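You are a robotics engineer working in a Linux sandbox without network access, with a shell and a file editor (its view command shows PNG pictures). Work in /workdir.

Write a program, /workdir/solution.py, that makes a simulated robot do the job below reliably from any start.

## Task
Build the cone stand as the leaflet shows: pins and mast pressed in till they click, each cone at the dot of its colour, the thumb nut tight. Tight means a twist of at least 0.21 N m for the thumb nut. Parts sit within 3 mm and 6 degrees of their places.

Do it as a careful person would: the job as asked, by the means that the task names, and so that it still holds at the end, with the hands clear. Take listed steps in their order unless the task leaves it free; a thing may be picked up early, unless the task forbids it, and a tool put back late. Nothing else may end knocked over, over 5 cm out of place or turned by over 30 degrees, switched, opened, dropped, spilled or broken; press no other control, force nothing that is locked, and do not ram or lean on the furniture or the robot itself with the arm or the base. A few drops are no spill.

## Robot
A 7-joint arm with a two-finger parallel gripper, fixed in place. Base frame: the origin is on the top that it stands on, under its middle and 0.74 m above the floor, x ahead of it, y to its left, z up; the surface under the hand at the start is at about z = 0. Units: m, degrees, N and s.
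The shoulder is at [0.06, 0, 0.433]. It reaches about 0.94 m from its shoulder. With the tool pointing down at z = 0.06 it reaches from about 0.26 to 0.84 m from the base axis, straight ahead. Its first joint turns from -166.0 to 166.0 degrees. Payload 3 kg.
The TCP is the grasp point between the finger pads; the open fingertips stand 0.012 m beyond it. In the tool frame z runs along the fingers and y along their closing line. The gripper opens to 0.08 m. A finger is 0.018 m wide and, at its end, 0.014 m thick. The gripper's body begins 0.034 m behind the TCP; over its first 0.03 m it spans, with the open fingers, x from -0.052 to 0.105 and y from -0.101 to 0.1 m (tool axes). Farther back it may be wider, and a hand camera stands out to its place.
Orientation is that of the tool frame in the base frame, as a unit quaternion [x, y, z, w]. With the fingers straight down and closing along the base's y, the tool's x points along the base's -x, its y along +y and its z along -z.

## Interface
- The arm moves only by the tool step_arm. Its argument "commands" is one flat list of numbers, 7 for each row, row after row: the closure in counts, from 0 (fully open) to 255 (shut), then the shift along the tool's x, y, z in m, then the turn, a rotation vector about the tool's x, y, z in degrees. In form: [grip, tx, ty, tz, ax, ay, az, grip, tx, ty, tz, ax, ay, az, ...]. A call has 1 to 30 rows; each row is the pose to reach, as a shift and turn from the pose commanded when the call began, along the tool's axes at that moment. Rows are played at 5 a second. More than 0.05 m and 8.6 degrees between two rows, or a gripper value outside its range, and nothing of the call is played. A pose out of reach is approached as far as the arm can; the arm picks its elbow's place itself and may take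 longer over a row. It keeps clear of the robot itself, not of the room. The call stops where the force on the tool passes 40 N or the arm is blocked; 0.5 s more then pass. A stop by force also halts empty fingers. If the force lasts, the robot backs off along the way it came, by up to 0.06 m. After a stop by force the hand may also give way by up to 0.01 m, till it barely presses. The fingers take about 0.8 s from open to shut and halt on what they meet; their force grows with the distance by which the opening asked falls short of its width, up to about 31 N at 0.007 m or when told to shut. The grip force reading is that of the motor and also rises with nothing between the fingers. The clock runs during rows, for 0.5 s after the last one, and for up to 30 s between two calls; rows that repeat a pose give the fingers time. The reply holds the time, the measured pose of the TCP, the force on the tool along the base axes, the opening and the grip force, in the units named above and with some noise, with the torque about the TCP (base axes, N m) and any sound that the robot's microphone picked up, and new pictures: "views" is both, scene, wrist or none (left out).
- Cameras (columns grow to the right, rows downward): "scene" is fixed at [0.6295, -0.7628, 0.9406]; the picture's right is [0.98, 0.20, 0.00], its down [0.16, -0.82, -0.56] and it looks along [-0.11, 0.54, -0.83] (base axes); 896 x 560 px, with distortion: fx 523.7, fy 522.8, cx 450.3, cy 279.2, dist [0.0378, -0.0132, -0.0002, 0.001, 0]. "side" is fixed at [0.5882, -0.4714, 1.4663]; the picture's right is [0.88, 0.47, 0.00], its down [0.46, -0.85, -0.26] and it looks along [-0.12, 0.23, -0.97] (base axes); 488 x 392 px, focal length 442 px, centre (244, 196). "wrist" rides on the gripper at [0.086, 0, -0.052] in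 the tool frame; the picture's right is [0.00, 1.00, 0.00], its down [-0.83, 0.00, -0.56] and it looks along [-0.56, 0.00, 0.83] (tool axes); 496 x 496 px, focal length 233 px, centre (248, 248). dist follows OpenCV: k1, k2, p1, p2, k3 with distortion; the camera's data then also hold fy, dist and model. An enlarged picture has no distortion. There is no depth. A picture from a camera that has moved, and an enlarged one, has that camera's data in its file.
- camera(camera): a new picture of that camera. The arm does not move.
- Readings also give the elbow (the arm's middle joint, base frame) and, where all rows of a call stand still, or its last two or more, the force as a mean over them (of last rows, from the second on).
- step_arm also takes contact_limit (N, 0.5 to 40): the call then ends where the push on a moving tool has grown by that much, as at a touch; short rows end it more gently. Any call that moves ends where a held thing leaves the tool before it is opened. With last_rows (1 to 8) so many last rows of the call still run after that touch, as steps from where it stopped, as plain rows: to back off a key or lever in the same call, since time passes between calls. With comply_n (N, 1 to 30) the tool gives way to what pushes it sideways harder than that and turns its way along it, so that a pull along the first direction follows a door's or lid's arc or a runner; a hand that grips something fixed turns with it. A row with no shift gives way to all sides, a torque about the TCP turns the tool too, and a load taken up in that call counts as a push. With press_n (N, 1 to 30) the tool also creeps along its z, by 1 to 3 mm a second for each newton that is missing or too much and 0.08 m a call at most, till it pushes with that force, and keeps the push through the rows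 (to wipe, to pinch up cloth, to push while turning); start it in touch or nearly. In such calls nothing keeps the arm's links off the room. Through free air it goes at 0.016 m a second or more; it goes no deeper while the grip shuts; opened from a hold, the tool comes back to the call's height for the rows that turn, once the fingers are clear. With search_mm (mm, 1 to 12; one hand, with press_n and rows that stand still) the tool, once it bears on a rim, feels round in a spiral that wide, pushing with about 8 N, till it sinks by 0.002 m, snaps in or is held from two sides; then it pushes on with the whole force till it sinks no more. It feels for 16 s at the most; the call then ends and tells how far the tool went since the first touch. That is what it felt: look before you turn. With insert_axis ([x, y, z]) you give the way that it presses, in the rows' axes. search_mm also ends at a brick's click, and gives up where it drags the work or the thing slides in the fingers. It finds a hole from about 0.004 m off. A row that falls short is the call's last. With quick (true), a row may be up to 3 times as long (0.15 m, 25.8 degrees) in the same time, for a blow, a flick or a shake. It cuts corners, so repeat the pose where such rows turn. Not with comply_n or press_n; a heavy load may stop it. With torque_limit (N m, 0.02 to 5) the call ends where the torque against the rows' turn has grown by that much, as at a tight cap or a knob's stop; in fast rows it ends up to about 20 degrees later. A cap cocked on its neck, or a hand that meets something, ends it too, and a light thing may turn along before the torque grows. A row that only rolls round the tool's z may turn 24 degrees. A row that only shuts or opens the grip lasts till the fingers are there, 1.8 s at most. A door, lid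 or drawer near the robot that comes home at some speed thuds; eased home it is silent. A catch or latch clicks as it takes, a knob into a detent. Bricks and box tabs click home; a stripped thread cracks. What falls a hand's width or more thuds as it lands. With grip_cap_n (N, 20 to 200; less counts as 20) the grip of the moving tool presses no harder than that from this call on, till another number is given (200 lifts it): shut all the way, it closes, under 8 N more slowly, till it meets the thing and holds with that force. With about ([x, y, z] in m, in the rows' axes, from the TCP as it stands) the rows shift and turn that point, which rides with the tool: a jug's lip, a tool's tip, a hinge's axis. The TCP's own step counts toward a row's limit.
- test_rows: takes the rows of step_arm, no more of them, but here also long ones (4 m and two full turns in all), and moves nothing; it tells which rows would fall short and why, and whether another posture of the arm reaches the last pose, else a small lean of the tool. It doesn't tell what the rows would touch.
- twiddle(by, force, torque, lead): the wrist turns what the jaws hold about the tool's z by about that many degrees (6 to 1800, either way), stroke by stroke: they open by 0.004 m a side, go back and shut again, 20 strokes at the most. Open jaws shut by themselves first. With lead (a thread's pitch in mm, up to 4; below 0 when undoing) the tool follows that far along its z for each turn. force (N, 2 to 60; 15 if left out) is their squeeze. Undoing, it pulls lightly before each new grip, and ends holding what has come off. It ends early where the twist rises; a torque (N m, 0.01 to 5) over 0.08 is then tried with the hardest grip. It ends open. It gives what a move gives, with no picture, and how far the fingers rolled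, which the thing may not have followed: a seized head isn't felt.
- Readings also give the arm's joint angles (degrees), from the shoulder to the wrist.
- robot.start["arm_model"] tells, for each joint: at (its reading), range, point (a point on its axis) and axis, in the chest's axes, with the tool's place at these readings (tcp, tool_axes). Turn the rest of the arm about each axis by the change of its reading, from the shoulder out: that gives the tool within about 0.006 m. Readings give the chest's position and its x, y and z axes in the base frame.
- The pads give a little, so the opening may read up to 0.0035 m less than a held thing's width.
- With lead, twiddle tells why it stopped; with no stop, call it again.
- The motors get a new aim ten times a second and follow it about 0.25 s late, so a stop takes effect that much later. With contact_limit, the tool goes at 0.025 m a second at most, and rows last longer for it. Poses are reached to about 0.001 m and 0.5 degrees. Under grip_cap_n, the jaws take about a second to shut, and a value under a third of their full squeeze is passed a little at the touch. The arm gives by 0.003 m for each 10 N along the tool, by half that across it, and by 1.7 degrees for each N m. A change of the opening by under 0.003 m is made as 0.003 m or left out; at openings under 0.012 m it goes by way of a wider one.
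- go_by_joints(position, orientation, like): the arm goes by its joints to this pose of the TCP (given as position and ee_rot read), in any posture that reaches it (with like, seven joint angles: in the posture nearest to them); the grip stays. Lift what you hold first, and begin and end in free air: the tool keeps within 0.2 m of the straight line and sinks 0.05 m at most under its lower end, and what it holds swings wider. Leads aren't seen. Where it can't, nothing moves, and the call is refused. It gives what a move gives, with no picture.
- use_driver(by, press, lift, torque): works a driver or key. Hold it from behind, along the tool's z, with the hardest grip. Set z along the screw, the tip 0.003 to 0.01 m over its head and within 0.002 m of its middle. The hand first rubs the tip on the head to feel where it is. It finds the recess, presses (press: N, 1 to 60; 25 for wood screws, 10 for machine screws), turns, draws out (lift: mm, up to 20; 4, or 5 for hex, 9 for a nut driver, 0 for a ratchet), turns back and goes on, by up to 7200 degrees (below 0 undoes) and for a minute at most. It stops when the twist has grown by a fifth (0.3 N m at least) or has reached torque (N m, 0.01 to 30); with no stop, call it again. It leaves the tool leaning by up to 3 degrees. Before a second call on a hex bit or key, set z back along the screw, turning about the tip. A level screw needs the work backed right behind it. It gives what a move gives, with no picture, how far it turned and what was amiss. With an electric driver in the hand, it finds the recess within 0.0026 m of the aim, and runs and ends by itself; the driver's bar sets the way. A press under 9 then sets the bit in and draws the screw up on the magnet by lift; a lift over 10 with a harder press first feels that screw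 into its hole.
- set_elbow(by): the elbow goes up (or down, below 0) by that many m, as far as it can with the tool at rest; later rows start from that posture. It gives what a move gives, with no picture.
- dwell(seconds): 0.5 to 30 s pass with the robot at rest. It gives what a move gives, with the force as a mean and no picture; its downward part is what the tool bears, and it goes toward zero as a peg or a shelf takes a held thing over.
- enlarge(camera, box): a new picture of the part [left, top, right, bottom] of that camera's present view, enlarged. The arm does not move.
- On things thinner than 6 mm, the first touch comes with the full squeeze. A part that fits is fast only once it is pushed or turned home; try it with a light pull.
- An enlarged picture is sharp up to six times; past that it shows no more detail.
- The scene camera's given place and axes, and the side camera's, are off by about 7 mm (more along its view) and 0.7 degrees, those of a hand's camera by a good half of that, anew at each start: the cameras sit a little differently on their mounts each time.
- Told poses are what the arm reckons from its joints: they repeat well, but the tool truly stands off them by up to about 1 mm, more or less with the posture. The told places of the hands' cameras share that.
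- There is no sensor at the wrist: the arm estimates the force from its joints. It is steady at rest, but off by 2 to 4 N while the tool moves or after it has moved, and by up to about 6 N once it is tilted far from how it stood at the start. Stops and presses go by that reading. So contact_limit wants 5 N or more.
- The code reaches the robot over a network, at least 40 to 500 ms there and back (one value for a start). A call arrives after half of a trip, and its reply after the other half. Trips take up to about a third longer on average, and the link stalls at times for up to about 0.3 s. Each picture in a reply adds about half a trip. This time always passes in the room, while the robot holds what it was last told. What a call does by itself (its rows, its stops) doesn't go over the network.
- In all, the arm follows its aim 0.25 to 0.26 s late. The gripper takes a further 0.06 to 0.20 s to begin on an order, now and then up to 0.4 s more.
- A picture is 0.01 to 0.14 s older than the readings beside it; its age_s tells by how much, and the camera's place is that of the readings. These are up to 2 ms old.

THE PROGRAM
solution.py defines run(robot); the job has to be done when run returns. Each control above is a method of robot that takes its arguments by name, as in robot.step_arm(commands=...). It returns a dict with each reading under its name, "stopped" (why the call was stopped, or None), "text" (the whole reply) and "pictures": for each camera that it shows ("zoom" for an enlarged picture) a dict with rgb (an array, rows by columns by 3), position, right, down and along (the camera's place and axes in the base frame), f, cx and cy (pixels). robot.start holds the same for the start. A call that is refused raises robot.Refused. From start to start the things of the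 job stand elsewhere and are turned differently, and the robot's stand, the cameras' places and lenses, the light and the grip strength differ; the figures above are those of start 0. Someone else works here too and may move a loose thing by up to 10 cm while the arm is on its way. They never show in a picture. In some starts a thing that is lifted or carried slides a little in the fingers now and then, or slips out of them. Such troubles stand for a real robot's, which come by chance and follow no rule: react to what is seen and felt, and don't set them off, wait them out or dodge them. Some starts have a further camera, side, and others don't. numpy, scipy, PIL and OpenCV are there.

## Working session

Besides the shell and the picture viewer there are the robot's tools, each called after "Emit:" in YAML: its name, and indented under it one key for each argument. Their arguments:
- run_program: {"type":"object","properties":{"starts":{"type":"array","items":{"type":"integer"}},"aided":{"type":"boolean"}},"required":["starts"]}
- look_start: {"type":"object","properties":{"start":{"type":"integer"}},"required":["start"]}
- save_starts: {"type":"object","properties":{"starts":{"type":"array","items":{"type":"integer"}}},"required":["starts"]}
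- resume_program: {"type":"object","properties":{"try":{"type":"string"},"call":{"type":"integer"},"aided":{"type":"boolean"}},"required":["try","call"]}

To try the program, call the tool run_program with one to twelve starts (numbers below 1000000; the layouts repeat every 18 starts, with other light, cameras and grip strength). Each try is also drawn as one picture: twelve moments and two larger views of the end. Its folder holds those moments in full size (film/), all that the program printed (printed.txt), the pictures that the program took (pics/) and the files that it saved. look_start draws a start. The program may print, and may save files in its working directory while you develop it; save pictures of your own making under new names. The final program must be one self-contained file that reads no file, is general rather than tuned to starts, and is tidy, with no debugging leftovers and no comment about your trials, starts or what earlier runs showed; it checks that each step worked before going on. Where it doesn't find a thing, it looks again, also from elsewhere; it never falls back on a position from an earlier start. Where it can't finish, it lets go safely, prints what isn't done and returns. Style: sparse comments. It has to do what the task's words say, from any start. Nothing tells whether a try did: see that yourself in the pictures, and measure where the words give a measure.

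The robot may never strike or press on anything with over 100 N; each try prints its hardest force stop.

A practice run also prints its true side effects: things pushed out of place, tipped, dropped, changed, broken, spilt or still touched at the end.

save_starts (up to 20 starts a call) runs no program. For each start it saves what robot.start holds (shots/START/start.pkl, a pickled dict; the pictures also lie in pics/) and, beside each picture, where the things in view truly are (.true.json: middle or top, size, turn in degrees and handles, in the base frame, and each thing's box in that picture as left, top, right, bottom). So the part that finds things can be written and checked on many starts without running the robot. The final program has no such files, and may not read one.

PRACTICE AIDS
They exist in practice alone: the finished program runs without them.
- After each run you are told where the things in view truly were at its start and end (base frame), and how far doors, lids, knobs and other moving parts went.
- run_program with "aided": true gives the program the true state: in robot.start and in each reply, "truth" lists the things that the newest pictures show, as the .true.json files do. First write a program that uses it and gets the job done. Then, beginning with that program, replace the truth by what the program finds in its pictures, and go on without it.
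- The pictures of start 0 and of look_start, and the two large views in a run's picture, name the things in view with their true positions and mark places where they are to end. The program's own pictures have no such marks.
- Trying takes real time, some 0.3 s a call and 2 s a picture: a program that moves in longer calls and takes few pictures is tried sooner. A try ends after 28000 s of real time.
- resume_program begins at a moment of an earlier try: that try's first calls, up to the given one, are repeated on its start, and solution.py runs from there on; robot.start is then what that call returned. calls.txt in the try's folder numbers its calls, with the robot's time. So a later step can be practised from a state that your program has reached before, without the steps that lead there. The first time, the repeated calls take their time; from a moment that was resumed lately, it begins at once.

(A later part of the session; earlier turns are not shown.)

```bash
cd /workdir && wc -l src/*.py dev/*.py && cat dev/build.sh && cat src/00_head.py src/10_kin.py src/20_view.py
```

```text
run 012 (22,26,28,29,32,33,34,35 aided, full flow v1): 32,33 complete; 4 killed in survey; 26 go_by_joints refused; 29 no route; pins sometimes 1-2mm high after snap
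   109 src/00_head.py
   191 src/10_kin.py
   140 src/20_view.py
   216 src/30_shape.py
   109 src/40_parts.py
   121 src/45_find.py
   166 src/50_arm.py
   197 src/60_bench.py
    93 src/70_plan.py
   189 src/80_job.py
  1531 dev/_all.py
    49 dev/geo.py
    16 dev/lay.py
    35 dev/lib.py
    17 dev/mont.py
    30 dev/t_find.py
    28 dev/t_plan.py
    16 dev/tri.py
    36 dev/x_exp1.py
     7 dev/x_exp2.py
    33 dev/x_geo.py
    50 dev/x_log.py
    25 dev/x_survey.py
  3404 total
#!/bin/bash
cd /workdir; cat src/*.py "$@" > solution.py; python -m py_compile solution.py; wc -l solution.py; date
"""Builds the cone stand: pins, seats, cones, mast, thread guide, washer, thumb nut."""
import itertools

import cv2
import numpy as np
from scipy import ndimage
from scipy.optimize import least_squares
from scipy.spatial.transform import Rotation

MM = 0.001
X, Y, Z = np.eye(3)
DOWN = np.diag([-1.0, 1.0, -1.0])


class Trouble(Exception):
    """A step did not work out."""


# ---------------------------------------------------------------- geometry

def norm(v):
    return np.linalg.norm(v, axis=-1)


def unit(v):
    v = np.asarray(v, float)
    return v / np.maximum(norm(v), 1e-12)[..., None]


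def turn(axis, degrees):
    return Rotation.from_rotvec(np.multiply.outer(degrees, axis), degrees=True).as_matrix()


def heading(degrees):
    a = np.radians(degrees)
    return np.stack([np.cos(a), np.sin(a), 0 * a], -1)


def azimuth(v):
    return np.degrees(np.arctan2(v[..., 1], v[..., 0]))


def wrap(degrees, period=360):
    return (degrees + period / 2) % period - period / 2


def angle_between(a, b):
    return np.degrees(np.arctan2(norm(np.cross(a, b)), np.sum(a * b, -1)))


def frame(p=(0, 0, 0), rot=np.eye(3)):
    p, rot = np.asarray(p, float), np.asarray(rot, float)
    t = np.zeros(np.broadcast_shapes(p.shape[:-1], rot.shape[:-2]) + (4, 4))
    t[..., :3, :3], t[..., :3, 3], t[..., 3, 3] = rot, p, 1
    return t


def pos(t):
    return t[..., :3, 3]


def rot(t):
    return t[..., :3, :3]


def inv(t):
    return np.linalg.inv(t)


def apply(t, points):
    return np.asarray(points, float) @ rot(t).T + pos(t)


def shifted(t, by):
    return frame(pos(t) + by, rot(t))


def upright(x, y, z=0.0, yaw=0.0):
    return frame((x, y, z), turn(Z, yaw))


def yaw_of(t):
    return azimuth(t[..., :3, 0])


def tilt_of(t):
    return angle_between(t[..., :3, 2], Z)


def rotvec(r):
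    return Rotation.from_matrix(r).as_rotvec(degrees=True)


def twist(v):
    """The frame shifted by v[:3] in mm and turned by v[3:] in degrees."""
    v = np.asarray(v, float)
    return frame(v[..., :3] * MM, Rotation.from_rotvec(v[..., 3:], degrees=True).as_matrix())


def between(a, b, shares):
    shares = np.asarray(shares, float)
    return frame(pos(a) + shares[..., None] * (pos(b) - pos(a)),
                 rot(a) @ turn(rotvec(rot(a).T @ rot(b)), shares))


def swing(a, b):
    """The shortest rotation that takes direction a to direction b."""
    return turn(unit(np.cross(a, b)), angle_between(a, b))


# ---------------------------------------------------------------- the arm's kinematics and shape

SHOULDER = np.array([0.06, 0.0, 0.433])
LINKS = [(0.06, 0.433, 0), (0, 0, -90), (0, 0.316, 90), (0.0825, 0, 90),
         (-0.0825, 0.384, -90), (0, 0, 90), (0.088, 0, 90)]
FLANGE = frame((0, 0, 0.207), turn(Z, 135))
JOINT_SIGN = np.array([1, 1, 1, -1, 1, -1, 1])
JOINT_ZERO = np.array([0, 0, 0, 0, 0, 180, 45])
JOINT_LOW = np.array([-164, -99, -164, 27, -164, -33, -209])
JOINT_HIGH = np.array([164, 99, 164, 174, 164, 179, 119])
CAMERA_MOUNT = frame((0.0862, -0.0008, -0.0511), turn(Y, -34.2) @ turn(Z, 90))

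# Balls (x, y, z, radius in mm) that cover each link.
LINK_BALLS = {
    2: [(0, 0, -140, 60), (0, 0, -80, 60), (40, 20, -30, 60), (82, 55, 0, 57)],
    3: [(0, 0, 0, 58), (0, 0, 55, 57), (-45, 35, 25, 58), (-82, 90, 0, 58)],
    4: [(0, 0, -240, 57), (0, 20, -190, 55), (0, 65, -140, 38), (0, 85, -95, 34),
        (0, 90, -55, 40), (0, 80, 0, 54), (0, 35, 0, 56)],
    5: [(0, 0, 8, 54), (45, 5, 8, 54), (88, 40, 0, 50), (88, 0, 5, 52), (88, -35, 0, 48)],
    6: [(0, 0, 65, 47), (0, 0, 88, 47), (25, 50, 82, 26), (50, 25, 82, 26),
        (45, 68, 86, 21), (68, 45, 86, 21)],
}
PALM_BALLS = MM * np.array(
    [(x, y, -44, 10) for x in (-9, 9) for y in np.linspace(-91, 91, 19)]
    + [(0, y, -60, 22) for y in np.linspace(-82, 82, 11)]
    + [(0, y, -82, 26) for y in np.linspace(-80, 80, 9)]
    + [(0, y, -104, 30) for y in np.linspace(-76, 76, 7)]
    + [(x, y, z, 10) for x in (-13, 13) for y in (-93, 93) for z in (-60, -76, -92)]
    + [(0, 88, -125, 18)]
    + [(-42, y, z, 13) for y in (-9, 9) for z in (-60, -81)]
    + [(94, 0, -64, 22), (70, 0, -77, 12), (54, 0, -85, 12), (38, 0, -92, 12)])


def finger_balls(opening):
    one = [(-3, 7, 4, 7), (3, 7, 4, 7), (-3, 7, -4, 7), (3, 7, -4, 7),
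           (0, 13, -16, 10), (0, 16, -28, 11)]
    return MM * np.array([(x, side * (y + opening / 2 / MM), z, r)
                          for side in (-1, 1) for x, y, z, r in one])


def link_frames(joints):
    """Frames of the seven links and the tool, for any array of joint readings."""
    angles = np.radians(np.asarray(joints, float) * JOINT_SIGN + JOINT_ZERO)
    t, frames = np.eye(4), []
    for i, (a, d, alpha) in enumerate(LINKS):
        c, s = np.cos(angles[..., i]), np.sin(angles[..., i])
        spin = np.zeros(c.shape + (4, 4)) + frame((0, 0, d))
        spin[..., 0, 0], spin[..., 0, 1], spin[..., 1, 0], spin[..., 1, 1] = c, -s, s, c
        t = t @ frame((a, 0, 0), turn(X, alpha)) @ spin
        frames.append(t)
    return frames + [t @ FLANGE]


def postures(tool, last):
    """Both wrist branches that reach the tool poses with the given last joint; NaN if none."""
    shape = np.broadcast_shapes(tool.shape[:-2], np.shape(last))
    t7 = np.broadcast_to(tool @ inv(FLANGE), shape + (4, 4)).reshape(-1, 4, 4)
    q7 = np.broadcast_to(last, shape).ravel() + JOINT_ZERO[6]
    r6 = rot(t7) @ turn(Z, -q7) @ turn(X, -90)
    v = np.einsum('nij,ni->nj', r6, SHOULDER - pos(t7) + 0.088 * r6[:, :, 0])
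    upper, fore = np.hypot(0.0825, 0.316), np.hypot(0.0825, 0.384)
    cosine = (upper ** 2 + fore ** 2 - np.sum(v * v, 1)) / (2 * upper * fore)
    q4 = (np.arccos(np.clip(cosine, -1, 1)) - np.pi
          - np.arctan2(0.0825, 0.316) - np.arctan2(0.0825, 0.384))
    dx = 0.0825 - 0.0825 * np.cos(q4) - 0.316 * np.sin(q4)
    dy = 0.0825 * np.sin(q4) - 0.316 * np.cos(q4) - 0.384
    sine = v[:, 2] / dx
    first = np.arcsin(np.clip(sine, -1, 1))
    found = []
    for q5 in (first, np.where(first > 0, np.pi, -np.pi) - first):
        q6 = np.arctan2(dy, dx * np.cos(q5)) - np.arctan2(v[:, 1], v[:, 0])
        d4, d5, d6 = np.degrees([q4, q5, q6])
        r3 = (r6 @ turn(Z, -d6) @ turn(X, -90) @ turn(Z, -d5) @ turn(X, 90)
              @ turn(Z, -d4) @ turn(X, -90))
        side = np.where(r3[:, 2, 0] <= 0, 1, -1)
        q1 = np.arctan2(side * r3[:, 1, 2], side * r3[:, 0, 2])
        q2 = side * np.arccos(np.clip(r3[:, 2, 2], -1, 1))
        q3 = np.arctan2(side * r3[:, 2, 1], -side * r3[:, 2, 0])
        q = np.stack([*np.degrees([q1, q2, q3]), d4, d5, (d6 + 60) % 360 - 60, q7], -1)
        q = (q - JOINT_ZERO) * JOINT_SIGN
        q[(abs(cosine) > 1) | (abs(sine) > 1) | (joint_room(q) < 0)] = np.nan
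        found.append(q.reshape(shape + (7,)))
    return np.stack(found, -2)


def joint_room(joints):
    return np.minimum(joints - JOINT_LOW, JOINT_HIGH - joints).min(-1)


def awkwardness(joints):
    room = np.minimum(joints - JOINT_LOW, JOINT_HIGH - joints)
    near_limit = np.clip(1 - room / [25, 20, 25, 12, 25, 20, 30], 0, 1) ** 2
    cost = (joints[..., 2] / 45) ** 2 + (joints[..., 4] / 110) ** 2 + 4 * near_limit.sum(-1)
    return np.nan_to_num(cost, nan=np.inf)


def easy_posture(tools):
    """The least awkward posture for each tool pose, and its awkwardness."""
    tools = np.asarray(tools).reshape(-1, 4, 4)
    last = np.tile(np.arange(JOINT_LOW[6] + 4.0, JOINT_HIGH[6], 8), (len(tools), 1))
    rows = np.arange(len(tools))
    for span in (7, 1, 0):
        found = postures(tools[:, None], last).reshape(len(tools), -1, 7)
        best = found[rows, awkwardness(found).argmin(1)]
        last = np.nan_to_num(best[:, 6:]) + np.linspace(-span, span, 9)
    return best, awkwardness(best)


def follow(joints, tools, rounds=5):
    """The postures that the arm glides into on its way to nearby poses; NaN where it can't."""
    q = np.nan_to_num(joints)
    for _ in range(rounds):
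        frames = link_frames(q)
        miss = np.concatenate([pos(tools) - pos(frames[7]), 0.3 * np.radians(
            rotvec(rot(tools) @ np.swapaxes(rot(frames[7]), 1, 2)))], 1)
        jac = np.stack([np.concatenate([np.cross(f[:, :3, 2], pos(frames[7]) - pos(f)),
                                        0.3 * f[:, :3, 2]], 1) for f in frames[:7]], 2) * JOINT_SIGN
        back = np.swapaxes(jac, 1, 2)
        step = back @ np.linalg.solve(jac @ back + 1e-4 * np.eye(6), miss[..., None])
        q = np.clip(q + np.clip(np.degrees(step[..., 0]), -20, 20), JOINT_LOW + 1, JOINT_HIGH - 1)
    q[(norm(miss) > MM) | np.isnan(joints).any(1)] = np.nan
    return q


def placed_balls(frames, balls):
    centres = balls[:, :3] @ np.swapaxes(rot(frames), -1, -2) + pos(frames)[..., None, :]
    return centres, balls[:, 3]


def arm_balls(joints):
    frames = link_frames(joints)
    parts = [placed_balls(frames[i], MM * np.array(b)) for i, b in LINK_BALLS.items()]
    return np.concatenate([c for c, _ in parts], -2), np.concatenate([r for _, r in parts])


class Solid:
    """A box, or a cylinder round its z, that the robot has to keep off."""

    def __init__(self, pose, half, is_round=False):
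        self.pose, self.half, self.is_round = pose, np.asarray(half, float), is_round

    def moved(self, pose):
        return Solid(pose @ self.pose, self.half, self.is_round)

    def corners(self):
        around = heading(np.arange(0, 360, 30)) if self.is_round else np.sign(heading([45, 135, 225, 315]))
        return apply(self.pose, np.vstack([around - Z, around + Z]) * self.half)

    def points(self):
        """Points all over it, about a centimetre apart."""
        x, y, z = (np.linspace(-1, 1, int(half / (6 * MM)) + 2) for half in self.half)
        around = heading(np.arange(0, 360, 30))[:, :2] if self.is_round else itertools.product(x, y)
        return apply(self.pose, np.array([(*xy, up) for xy in around for up in z]) * self.half)

    def distance(self, points):
        d = abs((points - pos(self.pose)) @ rot(self.pose))
        if self.is_round:
            d = [np.hypot(d[..., 0], d[..., 1]) - self.half[0], d[..., 2] - self.half[2]]
        else:
            d = [d[..., i] - self.half[i] for i in range(3)]
        outside = np.sqrt(sum(np.maximum(e, 0) ** 2 for e in d))
        return outside + np.minimum(np.maximum.reduce(d), 0)


def box(x0, x1, y0, y1, z0, z1):
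    low, high = MM * np.array([x0, y0, z0]), MM * np.array([x1, y1, z1])
    return Solid(frame((low + high) / 2), (high - low) / 2)


def post(radius, z0, z1, x=0, y=0):
    return Solid(frame(MM * np.array([x, y, (z0 + z1) / 2])),
                 MM * np.array([radius, radius, (z1 - z0) / 2]), True)


ROBOT_STAND = [box(-205, 152, -132, 222, 72, 101), post(45, 100, 1500, -155, 180),
               post(115, 0, 75)]
ROBOT_TRUNK = [post(90, 100, 240, 50), post(125, 240, 500, 60)]


def gaps(centres, radii, solids, reach=0.06):
    """For each set of balls, its least distance to the solids, up to reach."""
    least = np.full(len(centres), reach)
    middle = centres.mean(1)
    size = (norm(centres - middle[:, None]) + radii).max(1)
    for solid in solids:
        near = solid.distance(middle) - size < least
        if near.any():
            least[near] = np.minimum(least[near], (solid.distance(centres[near]) - radii).min(1))
    return least


# ---------------------------------------------------------------- pictures

WOOD = np.log([150.0, 120.0, 84.0])
# Ranges of redness, yellowness and lightness.
COLOURS = {
    'wood': [(0.12, 0.38), (0.22, 0.62), (-1.3, 9)],
    'pale': [(-0.07, 0.09), (-0.05, 0.17), (-0.75, 9)],
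    'black': [(-0.2, 0.1), (-0.25, 0.14), (-9, -0.4)],
    'yellow': [(0.1, 0.4), (0.85, 9), (-1.2, 9)],
    'green': [(-9, -0.45), (0.2, 9), (-1.8, 9)],
    'red': [(0.75, 9), (-0.6, 0.25), (-1.6, 9)],
    'blue': [(-9, -0.1), (-9, -0.4), (-1.6, 9)],
    'orange': [(0.4, 1.0), (0.35, 9), (-1.2, 9)],
    'brass': [(0.05, 0.42), (0.62, 9), (-1.8, 9)],
}


class View:
    """A picture with its camera. Colours are balanced by the gain of that camera."""

    def __init__(self, picture, correction=np.eye(4), gain=np.zeros(3), tool=None, opening=0.08):
        self.f, self.centre = picture['f'], np.array([picture['cx'], picture['cy']]) - 0.5
        self.rgb = np.asarray(picture['rgb'], np.uint8)
        if picture.get('dist') is not None:
            ideal = np.array([[self.f, 0, self.centre[0]], [0, self.f, self.centre[1]], [0, 0, 1]])
            real = ideal.copy()
            real[1, 1] = picture.get('fy', self.f)
            self.rgb = cv2.undistort(self.rgb, real, np.array(picture['dist'], float), None, ideal)
        self.size = np.array(self.rgb.shape[1::-1])
        axes = np.array([picture[k] for k in ('right', 'down', 'along')], float).T
        self.told = frame(picture['position'], Rotation.from_matrix(axes).as_matrix())
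        self.pose = self.told @ correction
        self.gain, self.tool, self.opening = gain, tool, opening
        self.kept = {}

    @property
    def eye(self):
        return pos(self.pose)

    def depth(self, points):
        return (points - self.eye) @ self.pose[:3, 2]

    def project(self, points):
        local = (points - self.eye) @ rot(self.pose)
        return self.centre + self.f * local[..., :2] / np.maximum(local[..., 2:], 1e-4)

    def rays(self, pixels):
        flat = (np.asarray(pixels, float) - self.centre) / self.f
        return unit(flat @ rot(self.pose)[:, :2].T + self.pose[:3, 2])

    def on_level(self, pixels, height):
        rays = self.rays(pixels)
        return self.eye + rays * ((height - self.eye[2]) / np.minimum(rays[..., 2:], -1e-3))

    def grid(self):
        return np.stack(np.meshgrid(*map(np.arange, self.size)), -1)

    def within(self, pixels, margin=0):
        return np.all((pixels >= margin) & (pixels <= self.size - 1 - margin), -1)

    def sees(self, points, margin=0):
        pixels = self.project(points)
        return self.within(pixels, margin) & ~lookup(self.hand(), pixels)

    def hand(self):
        """The pixels that the robot's own hand may cover."""
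        if 'hand' not in self.kept:
            mask = np.zeros(self.rgb.shape[:2], np.uint8)
            if self.tool is not None:
                balls = np.vstack([finger_balls(self.opening), PALM_BALLS[:38]])
                centres, radii = placed_balls(self.tool, balls)
                sizes = self.f * (radii + 4 * MM) / self.depth(centres)
                for pixel, size in zip(self.project(centres), sizes):
                    cv2.circle(mask, tuple(int(c) for c in pixel), int(size), 1, -1)
            self.kept['hand'] = mask > 0
        return self.kept['hand']

    def logs(self, blur=1.0):
        if blur not in self.kept:
            smooth = cv2.GaussianBlur(self.rgb.astype(np.float32), (0, 0), blur)
            self.kept[blur] = np.log(smooth * np.exp(self.gain).astype(np.float32) + 2)
        return self.kept[blur]

    def tones(self):
        """Redness, yellowness and lightness; the last is zero for the bench's wood."""
        r, g, b = np.moveaxis(self.logs(), 2, 0)
        return r - g, g - b, np.maximum(np.maximum(r, g), b) - WOOD[0]

    def balance(self):
        """The gain that gives the bench its usual colour."""
        red, yellow, light = self.tones()
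        warmth = red + yellow
        wood = ((norm(self.on_level(self.grid(), 0)) < 1.0) & (light > -1.2)
                & (warmth > min(np.percentile(warmth[light > -1.2], 10), 0.1) + 0.33))
        return WOOD - np.median(self.logs()[wood], 0) + self.gain if wood.any() else self.gain

    def coloured(self, colour):
        """How much each pixel looks like that colour. Steel mirrors the bench, so it is told
        by its sharp upright edges."""
        if colour not in self.kept:
            if colour == 'steel':
                xx, xy, yy = (cv2.GaussianBlur(a, (0, 0), 2) for a in crispness(self.logs()))
                rays = self.rays(self.grid())
                dx, dy = np.moveaxis(unit((np.cross(rays, Z) @ rot(self.pose))[..., :2]), 2, 0)
                mask = cv2.dilate(edginess(xx, xy, yy, dx * dx - dy * dy, 2 * dx * dy), np.ones((5, 5)))
            else:
                mask = np.all([(low < tone) & (tone < high)
                               for tone, (low, high) in zip(self.tones(), COLOURS[colour])], 0)
            self.kept[colour] = mask.astype(np.float32)
        return self.kept[colour]

    def covered(self, solids):
        mask = np.zeros(self.rgb.shape[:2], np.uint8)
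        for corners in (solid.corners() for solid in solids):
            if self.depth(corners).min() > 0.01:
                cv2.fillConvexPoly(mask, cv2.convexHull(self.project(corners).astype(np.int32)), 1)
        return (cv2.dilate(mask, np.ones((7, 7))) > 0) | self.hand()


def crispness(logs):
    """Products of the slopes of a picture's fine detail."""
    patch = np.exp(logs / 2)
    patch = 2 * patch - 1.2 * patch.mean(2, keepdims=True)
    patch = patch - 0.9 * cv2.GaussianBlur(patch, (0, 0), 2.5)
    gx, gy = (cv2.Sobel(patch, cv2.CV_32F, *order, scale=0.25) for order in ((1, 0), (0, 1)))
    return [cv2.GaussianBlur(np.sum(a * b, 2), (0, 0), 0.8) for a, b in ((gx, gx), (gx, gy), (gy, gy))]


def edginess(xx, xy, yy, cosine, sine):
    """From 0 to 1, for edges whose normal has this cosine and sine of twice its angle."""
    energy = np.maximum(cosine * (xx - yy) + 2 * sine * xy - 0.5 * (xx + yy), 0)
    return (energy / (energy + 0.012)).astype(np.float32)


def lookup(image, pixels):
    cols = np.clip(np.rint(pixels[..., 0]), 0, image.shape[1] - 1).astype(int)
    rows = np.clip(np.rint(pixels[..., 1]), 0, image.shape[0] - 1).astype(int)
    return image[rows, cols]
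```

```bash
cd /workdir && cat src/30_shape.py src/40_parts.py
```

```text
# ---------------------------------------------------------------- shapes and their fit to pictures

class Shape:
    """The edges of a thing and the convex lumps that hide them, built up in mm."""

    def __init__(self, spacing=1.5):
        self.spacing, self.edges, self.flanks, self.lumps = spacing, np.zeros((0, 13)), [], []

    def edge(self, points, tangents, face_a, face_b, crisp):
        columns = np.broadcast_arrays(MM * points, tangents, unit(face_a), unit(face_b))
        self.edges = np.vstack([self.edges, np.column_stack([*columns, [crisp] * len(points)])])
        return self

    def line(self, a, b, face_a=Z, face_b=Z, crisp=True):
        a, b = np.array([a, b], float)
        count = int(np.clip(norm(b - a) / self.spacing, 4, 60))
        return self.edge(np.linspace(a, b, count + 2)[1:-1], unit(b - a), face_a, face_b, crisp)

    def square(self, half, z, y=0, face=Z):
        corners = np.sqrt(2) * half * heading(np.arange(45, 406, 90)) + (0, y, z)
        for a, b in zip(corners, corners[1:]):
            self.line(a, b, face, face)
        return self

    def ring(self, radius, z, x=0, y=0, faces=((0, 1), (0, 1)), crisp=True):
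        out = heading(np.linspace(0, 360, int(np.clip(6 * radius / self.spacing, 28, 72)), False))
        return self.edge(radius * out + (x, y, z), np.cross(Z, out),
                         *[side * out + up * Z for side, up in faces], crisp)

    def block(self, x0, x1, y0, y1, z0, z1, foot=True):
        limits = np.array([[x0, x1], [y0, y1], [z0, z1]], float)
        for axis, one, two in itertools.product(range(3), (0, 1), (0, 1)):
            j, k = (axis + 1) % 3, (axis + 2) % 3
            ends = limits.T.copy()
            ends[:, j], ends[:, k] = limits[j, one], limits[k, two]
            if foot or ends[1, 2] > z0:
                self.line(*ends, np.eye(3)[j] * (2 * one - 1), np.eye(3)[k] * (2 * two - 1), axis != 2)
        self.lumps.append((np.vstack([-np.eye(3), np.eye(3)]), MM * (limits * (-1, 1)).T.ravel()))
        return self

    def lathe(self, profile, crisp=(), x=0, y=0, foot=True):
        """A turned body from (radius, height) pairs; crisp lists the corners that always show."""
        profile = np.array(profile, float)
        faces = [(0, -1)] + [(dz, -dr) for dr, dz in unit(np.diff(profile, axis=0))] + [(0, 1)]
        out, middle = heading(np.arange(0, 360, 15)), MM * np.array([x, y, 0])
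        for i in range(0 if foot else 1, len(profile)):
            self.ring(*profile[i], x, y, faces[i:i + 2], i in crisp)
        for (r0, z0), (r1, z1) in zip(MM * profile, MM * profile[1:]):
            slope = (r0 - r1) / (z1 - z0)
            self.flanks.append((middle, r0, z0, z1, slope))
            self.lumps.append((np.vstack([out + slope * Z, Z, -Z]),
                               np.append(out @ middle + 0.99 * r0 + slope * z0, (z1, -z0))))
        return self

    def outline(self, eye):
        """The points and directions of the edges that show from the eye."""
        points, tangents, face_a, face_b, crisp = np.split(self.edges, (3, 6, 9, 12), 1)
        a, b = (np.sum(face * unit(eye - points), 1) > 0.02 for face in (face_a, face_b))
        shows = np.where(crisp[:, 0] > 0, a | b, a ^ b)
        points, tangents = [points[shows]], [tangents[shows]]
        for middle, r0, z0, z1, slope in self.flanks:
            offset = eye - middle
            cosine = (r0 - slope * (offset[2] - z0)) / max(np.hypot(*offset[:2]), 1e-9)
            count = int(min((z1 - z0) / MM / self.spacing, 50) * norm(unit(offset - z1 * Z)[:2]))
            if abs(cosine) < 1 and count:
                rise = np.linspace(0, z1 - z0, count + 2)[1:-1, None]
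                for out in heading(azimuth(offset) + np.degrees(np.arccos(cosine)) * np.array([-1, 1])):
                    points.append(middle + (r0 - slope * rise) * out + (z0 + rise) * Z)
                    tangents.append(np.tile(unit(Z - slope * out), (count, 1)))
        points, tangents = np.vstack(points), np.vstack(tangents)
        shows = abs(np.sum(tangents * unit(eye - points), 1)) < 0.97
        for normals, offsets in self.lumps:
            closing, inside = (eye - points) @ normals.T + 1e-12, offsets - 0.1 * MM - points @ normals.T
            meets = inside / closing
            enters = np.where(closing < 0, meets, 0).max(1)
            shows &= np.maximum(enters, 0) >= np.where(closing > 0, meets, 1).min(1)
        return points[shows], tangents[shows]


def unhidden(points, eye, solids):
    clear = np.ones(len(points), bool)
    if solids and len(points):
        steps = np.linspace(0.004, min(0.4, 0.8 * norm(eye - points).min()), 60)
        rays = points[:, None] + unit(eye - points)[:, None] * steps[:, None]
        clear = gaps(rays, np.zeros(len(steps)), solids, 2 * MM) > MM
    return clear


def showing(shape, pose, view, hiding=(), margin=3):
    """The shape's edges, in its own frame, that this view can see."""
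    points, tangents = shape.outline(apply(inv(pose), view.eye))
    seen = view.sees(apply(pose, points), margin)
    seen[seen] = unhidden(apply(pose, points[seen]), view.eye, hiding)
    return points[seen], tangents[seen]


def across(view, pose, points, tangents):
    pixels = view.project(apply(pose, points))
    along = unit(view.project(apply(pose, points + 1e-4 * tangents)) - pixels)
    return pixels, along[:, ::-1] * (1, -1)


def contrast(view, pixels, normals, reach):
    """How sharply the colour steps at each whole offset up to reach along the normals."""
    if 'smooth' not in view.kept:
        view.kept['smooth'] = np.exp(view.logs(0.8) / 2)
    offsets = np.arange(-reach - 4, reach + 5)[:, None]
    strip = 0
    for side in (-2, -1, 0, 1, 2):
        at = (pixels + side * normals[:, ::-1] * (1, -1))[:, None] + offsets * normals[:, None]
        strip = strip + cv2.remap(view.kept['smooth'], at.astype(np.float32), None,
                                  cv2.INTER_LINEAR, borderMode=cv2.BORDER_REPLICATE) / 5
    strip = 2 * strip - 1.2 * strip.mean(2, keepdims=True)
    slope = strip[:, 2:] - strip[:, :-2]
    return norm(slope[:, 3:-3]), norm(slope[:, 6:] + slope[:, :-6]) / 2


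def presence(sharp, broad):
    step = np.maximum(sharp - broad, 0) ** 2
    return step / (step + 0.25 ** 2)


def nearest_edges(view, pixels, normals, reach):
    sharp, broad = contrast(view, pixels, normals, reach + 1)
    offsets = np.arange(-reach, reach + 1)
    before, here, after = sharp[:, :-2], sharp[:, 1:-1], sharp[:, 2:]
    strength = presence(sharp, broad)[:, 1:-1] * ((here >= before) & (here > after))
    appeal = strength * here ** 0.3 / (1 + (offsets / (0.7 * reach)) ** 2)
    at = np.arange(len(pixels)), appeal.argmax(1)
    fine = 0.5 * (after[at] - before[at]) / np.maximum(2 * here[at] - before[at] - after[at], 1e-6)
    return offsets[at[1]] + np.clip(fine, -0.5, 0.5), strength[at]


def agreement(shape, poses, view, hiding=(), tolerance=1.0, samples=160):
    """For poses that lie near each other, the share of the shape's edges that the view shows."""
    middle = poses[len(poses) // 2]
    points, tangents = showing(shape, middle, view, hiding)
    if len(points) < 12:
        return np.zeros(len(poses))
    pick = np.linspace(0, len(points) - 1, min(samples, len(points))).astype(int)
    points, tangents = points[pick], tangents[pick]
    pixels = view.project(points @ np.swapaxes(rot(poses), 1, 2) + pos(poses)[:, None])
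    low = np.clip(pixels.min((0, 1)) - 8, 0, view.size - 16).astype(int)
    high = np.clip(pixels.max((0, 1)) + 9, low + 16, view.size).astype(int)
    slopes = crispness(view.logs()[low[1]:high[1], low[0]:high[0]])
    bins = np.rint(azimuth(across(view, middle, points, tangents)[1]) / 15).astype(int) % 12
    spread = np.ones((2 * int(tolerance) + 1,) * 2, np.uint8)
    total = np.zeros(len(poses))
    for k in np.unique(bins):
        response = cv2.dilate(edginess(*slopes, *heading(30.0 * k)[:2].tolist()), spread)
        total += lookup(response, pixels[:, bins == k] - low).sum(1)
    return total / len(points)


def search(shape, pose, views, ranges, pivot=None, hiding=()):
    """The best of a grid of poses; ranges gives (span, step) for each freedom that is searched."""
    pivot = frame(pos(pose)) if pivot is None else pivot
    axes = [np.arange(-round(ranges[i][0] / ranges[i][1]), round(ranges[i][0] / ranges[i][1]) + 1)
            * ranges[i][1] if i in ranges else [0] for i in range(6)]
    poses = pivot @ twist(np.stack(np.meshgrid(*axes), -1).reshape(-1, 6)) @ inv(pivot) @ pose
    step = MM * max(ranges[i][1] for i in ranges if i < 3)
    scores = sum(agreement(shape, poses, view, hiding,
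                           0.4 * step * view.f / max(view.depth(pos(pose)), 0.05)) for view in views)
    return poses[scores.argmax()]


def fit(shape, pose, views, slack, pivot=None, hiding=(), reaches=(8, 5, 3, 2)):
    """Draws the shape onto the edges in the views. Slack is how far (mm, degrees) each freedom
    may plausibly be off. Returns the pose and the share of its edges that were found."""
    pivot = frame(pos(pose)) if pivot is None else pivot
    slack, first, state, score = np.array(slack, float), pose, np.zeros(6), 0.0

    def posed(v):
        return pivot @ twist(v * slack) @ inv(pivot) @ first

    for reach in reaches:
        matches = [m for m in (match(shape, pose, view, reach, hiding) for view in views) if m]
        if not matches:
            return first, 0.0
        strength = np.concatenate([m.strength for m in matches])
        nudges = 1e-2 / np.maximum(slack, 1e-2)
        for _ in range(2):
            errors = np.array([np.concatenate([m.errors(t) for m in matches])
                               for t in posed(state + np.vstack([np.zeros(6), np.diag(nudges)]))])
            jac, step = (errors[1:] - errors[0]).T / nudges, np.zeros(6)
            for _ in range(4):
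                weights = strength / (1 + ((errors[0] + jac @ step) / (0.35 * reach)) ** 2) ** 2
                weights = weights * 60 / max(strength.sum(), 30)
                step = -np.linalg.solve(jac.T @ (weights[:, None] * jac) + np.eye(6),
                                        jac.T @ (weights * errors[0]) + state)
            state = state + step
        pose = posed(state)
        score = float(np.mean(strength * np.exp(-((errors[0] + jac @ step) / 1.5) ** 4)))
    return pose, score


class Match:
    """Points of a shape's edges and the lines in a view on which they were found."""

    def __init__(self, view, points, found, normals, strength):
        self.view, self.points, self.found = view, points, found
        self.normals, self.strength = normals, strength

    def errors(self, pose):
        return np.sum((self.view.project(apply(pose, self.points)) - self.found) * self.normals, 1)


def match(shape, pose, view, reach, hiding=()):
    points, tangents = showing(shape, pose, view, hiding)
    if len(points) < 12:
        return None
    pixels, normals = across(view, pose, points, tangents)
    offsets, strength = nearest_edges(view, pixels, normals, reach)
    return Match(view, points, pixels + offsets[:, None] * normals, normals, strength)


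# ---------------------------------------------------------------- the parts of the kit, in mm

BOSSES, BOSS_Y, DOT_Y, SOCKET_Y = (-117, -39, 39, 117), -12, -50, 40
RACK_HOLES = (-45, -85, -125, -165)
THREADS = ('yellow', 'green', 'red', 'blue')


class Kind:
    """What a part looks like. It is sought by its colour in its sections at the given levels;
    period is the turn after which it looks the same again, 0 for a round part."""

    def __init__(self, name, colour, shape, solids, levels, period=0):
        self.name, self.colour, self.shape, self.solids = name, colour, shape, solids
        self.levels, self.period = MM * np.array(levels), period
        self.points = np.vstack([solid.points() for solid in solids])
        self.radius, self.height = norm(self.points[:, :2]).max(), self.points[:, 2].max()


class Thing:
    def __init__(self, kind, pose):
        self.kind, self.pose, self.mounted = kind, pose, False

    @property
    def solids(self):
        return [solid.moved(self.pose) for solid in self.kind.solids]

    @property
    def points(self):
        return apply(self.pose, self.kind.points)


def solids_of(things):
    return [solid for thing in things for solid in thing.solids]


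def base_shape():
    shape = Shape().block(-160, 160, -60, 60, 0, 9, foot=False)
    shape.block(-13, 13, SOCKET_Y - 13, SOCKET_Y + 13, 10, 38, foot=False).square(8.77, 38, SOCKET_Y)
    for x in BOSSES:
        shape.lathe([(16, 10), (16, 26)], (1,), x, BOSS_Y, foot=False)
        shape.ring(5.64, 26, x, BOSS_Y).ring(4.08, 24.5, x, BOSS_Y).ring(6.9, 10.15, x, DOT_Y)
    return shape


def with_pin(shape, x=0, z=0):
    return shape.lathe([(2.7, z), (4, z + 1.5), (4, z + 98.5), (2.7, z + 100)], (3,), x)


def with_mast(shape, z=0):
    shape.block(-7, 7, -7, 7, z, z + 180).block(-5, 5, -5, 5, z + 180, z + 199.5, foot=False)
    return shape.lathe([(3, z + 199.5), (3, z + 217.4), (1.9, z + 219)], (2,), foot=False)


def rack_shape(filled):
    shape = Shape(3).block(-195, 25, -28, 28, 0, 35, foot=False)
    for x in RACK_HOLES * filled:
        with_pin(shape, x, 5)
    return with_mast(shape, 5) if filled else shape


def guide_shape():
    shape = Shape().block(-12, 12, -12, 12, 0, 20).square(5.2, 18.5)
    shape.block(-8, 8, -45, -11, 0, 9).block(-130, 130, -60, -44, 0, 9)
    for x in BOSSES:
        shape.ring(2.8, 9, x, -52)
    return shape


def cone_shape():
    shape = Shape().lathe([(24.6, 4.8), (27, 7.8), (22.4, 99), (19.5, 103)])
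    return shape.lathe([(10, 103), (10, 110)], (0, 1)).ring(6.9, 110)


def leaflet_shape():
    shape, corners = Shape(), [(-212, 0, 4), (212, 0, 4), (212, 163, 249), (-212, 163, 249)]
    for a, b in zip(corners, np.roll(corners, 1, 0)):
        shape.line(a, b)
    return shape


BASE = Kind('base', 'pale', base_shape(),
            [box(-160, 160, -60, 60, 0, 10), box(-13, 13, SOCKET_Y - 13, SOCKET_Y + 13, 10, 38)]
            + [post(16, 10, 26, x, BOSS_Y) for x in BOSSES], [8], 360)
LEAFLET = Kind('leaflet', 'pale', leaflet_shape(),
               [box(-213, 213, 0, 12, 0, 300).moved(frame(-2 * MM * Y, turn(X, -33.6))),
                box(-213, 213, 160, 205, 0, 235), box(-213, 213, 80, 160, 0, 115)], [10], 360)
RACK = Kind('rack', 'steel', rack_shape(False), [box(-195, 25, -28, 28, 0, 35)], [], 360)
FULL_RACK = Kind('rack with the pins and the mast', 'steel', rack_shape(True),
                 RACK.solids + [post(5, 35, 224)] + [post(4, 35, 105, x) for x in RACK_HOLES],
                 [45, 60, 75, 90, 100, 210], 360)
PIN = Kind('pin', 'steel', with_pin(Shape()), [post(4, 0, 100)], [40, 55, 70, 85, 95])
MAST = Kind('mast', 'steel', with_mast(Shape()),
            [box(-7, 7, -7, 7, 0, 180), box(-5, 5, -5, 5, 180, 199.5), post(3, 199.5, 219)],
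            [50, 80, 110, 140, 170], 90)
SEAT = Kind('seat', 'pale',
            Shape().lathe([(28, 0), (28, 4)], (1,)).lathe([(15, 4), (15, 18), (9, 28)], (2,), foot=False)
            .ring(4.35, 28), [post(28, 0, 4), post(15, 4, 20), post(12, 20, 28)], [3])
CONES = [Kind(f'{colour} cone', colour, cone_shape(),
              [post(27, 0, 50), post(24.8, 50, 103), post(10, 103, 110)], [15, 55, 90])
         for colour in THREADS]
GUIDE = Kind('thread guide', 'black', guide_shape(),
             [box(-12, 12, -12, 12, 0, 20), box(-8, 8, -44, -12, 0, 9), box(-130, 130, -60, -44, 0, 9)],
             [6], 360)
WASHER = Kind('washer', 'orange', Shape().lathe([(11, 0), (11, 8)], (1,)).ring(3.3, 7),
              [post(11, 0, 8)], [4])
NUT = Kind('thumb nut', 'brass', Shape().lathe([(13.7, 4), (13.7, 14)], (1,)).ring(3.15, 13.5),
           [post(8.5, 0, 4), post(14, 4, 14)], [9])
```

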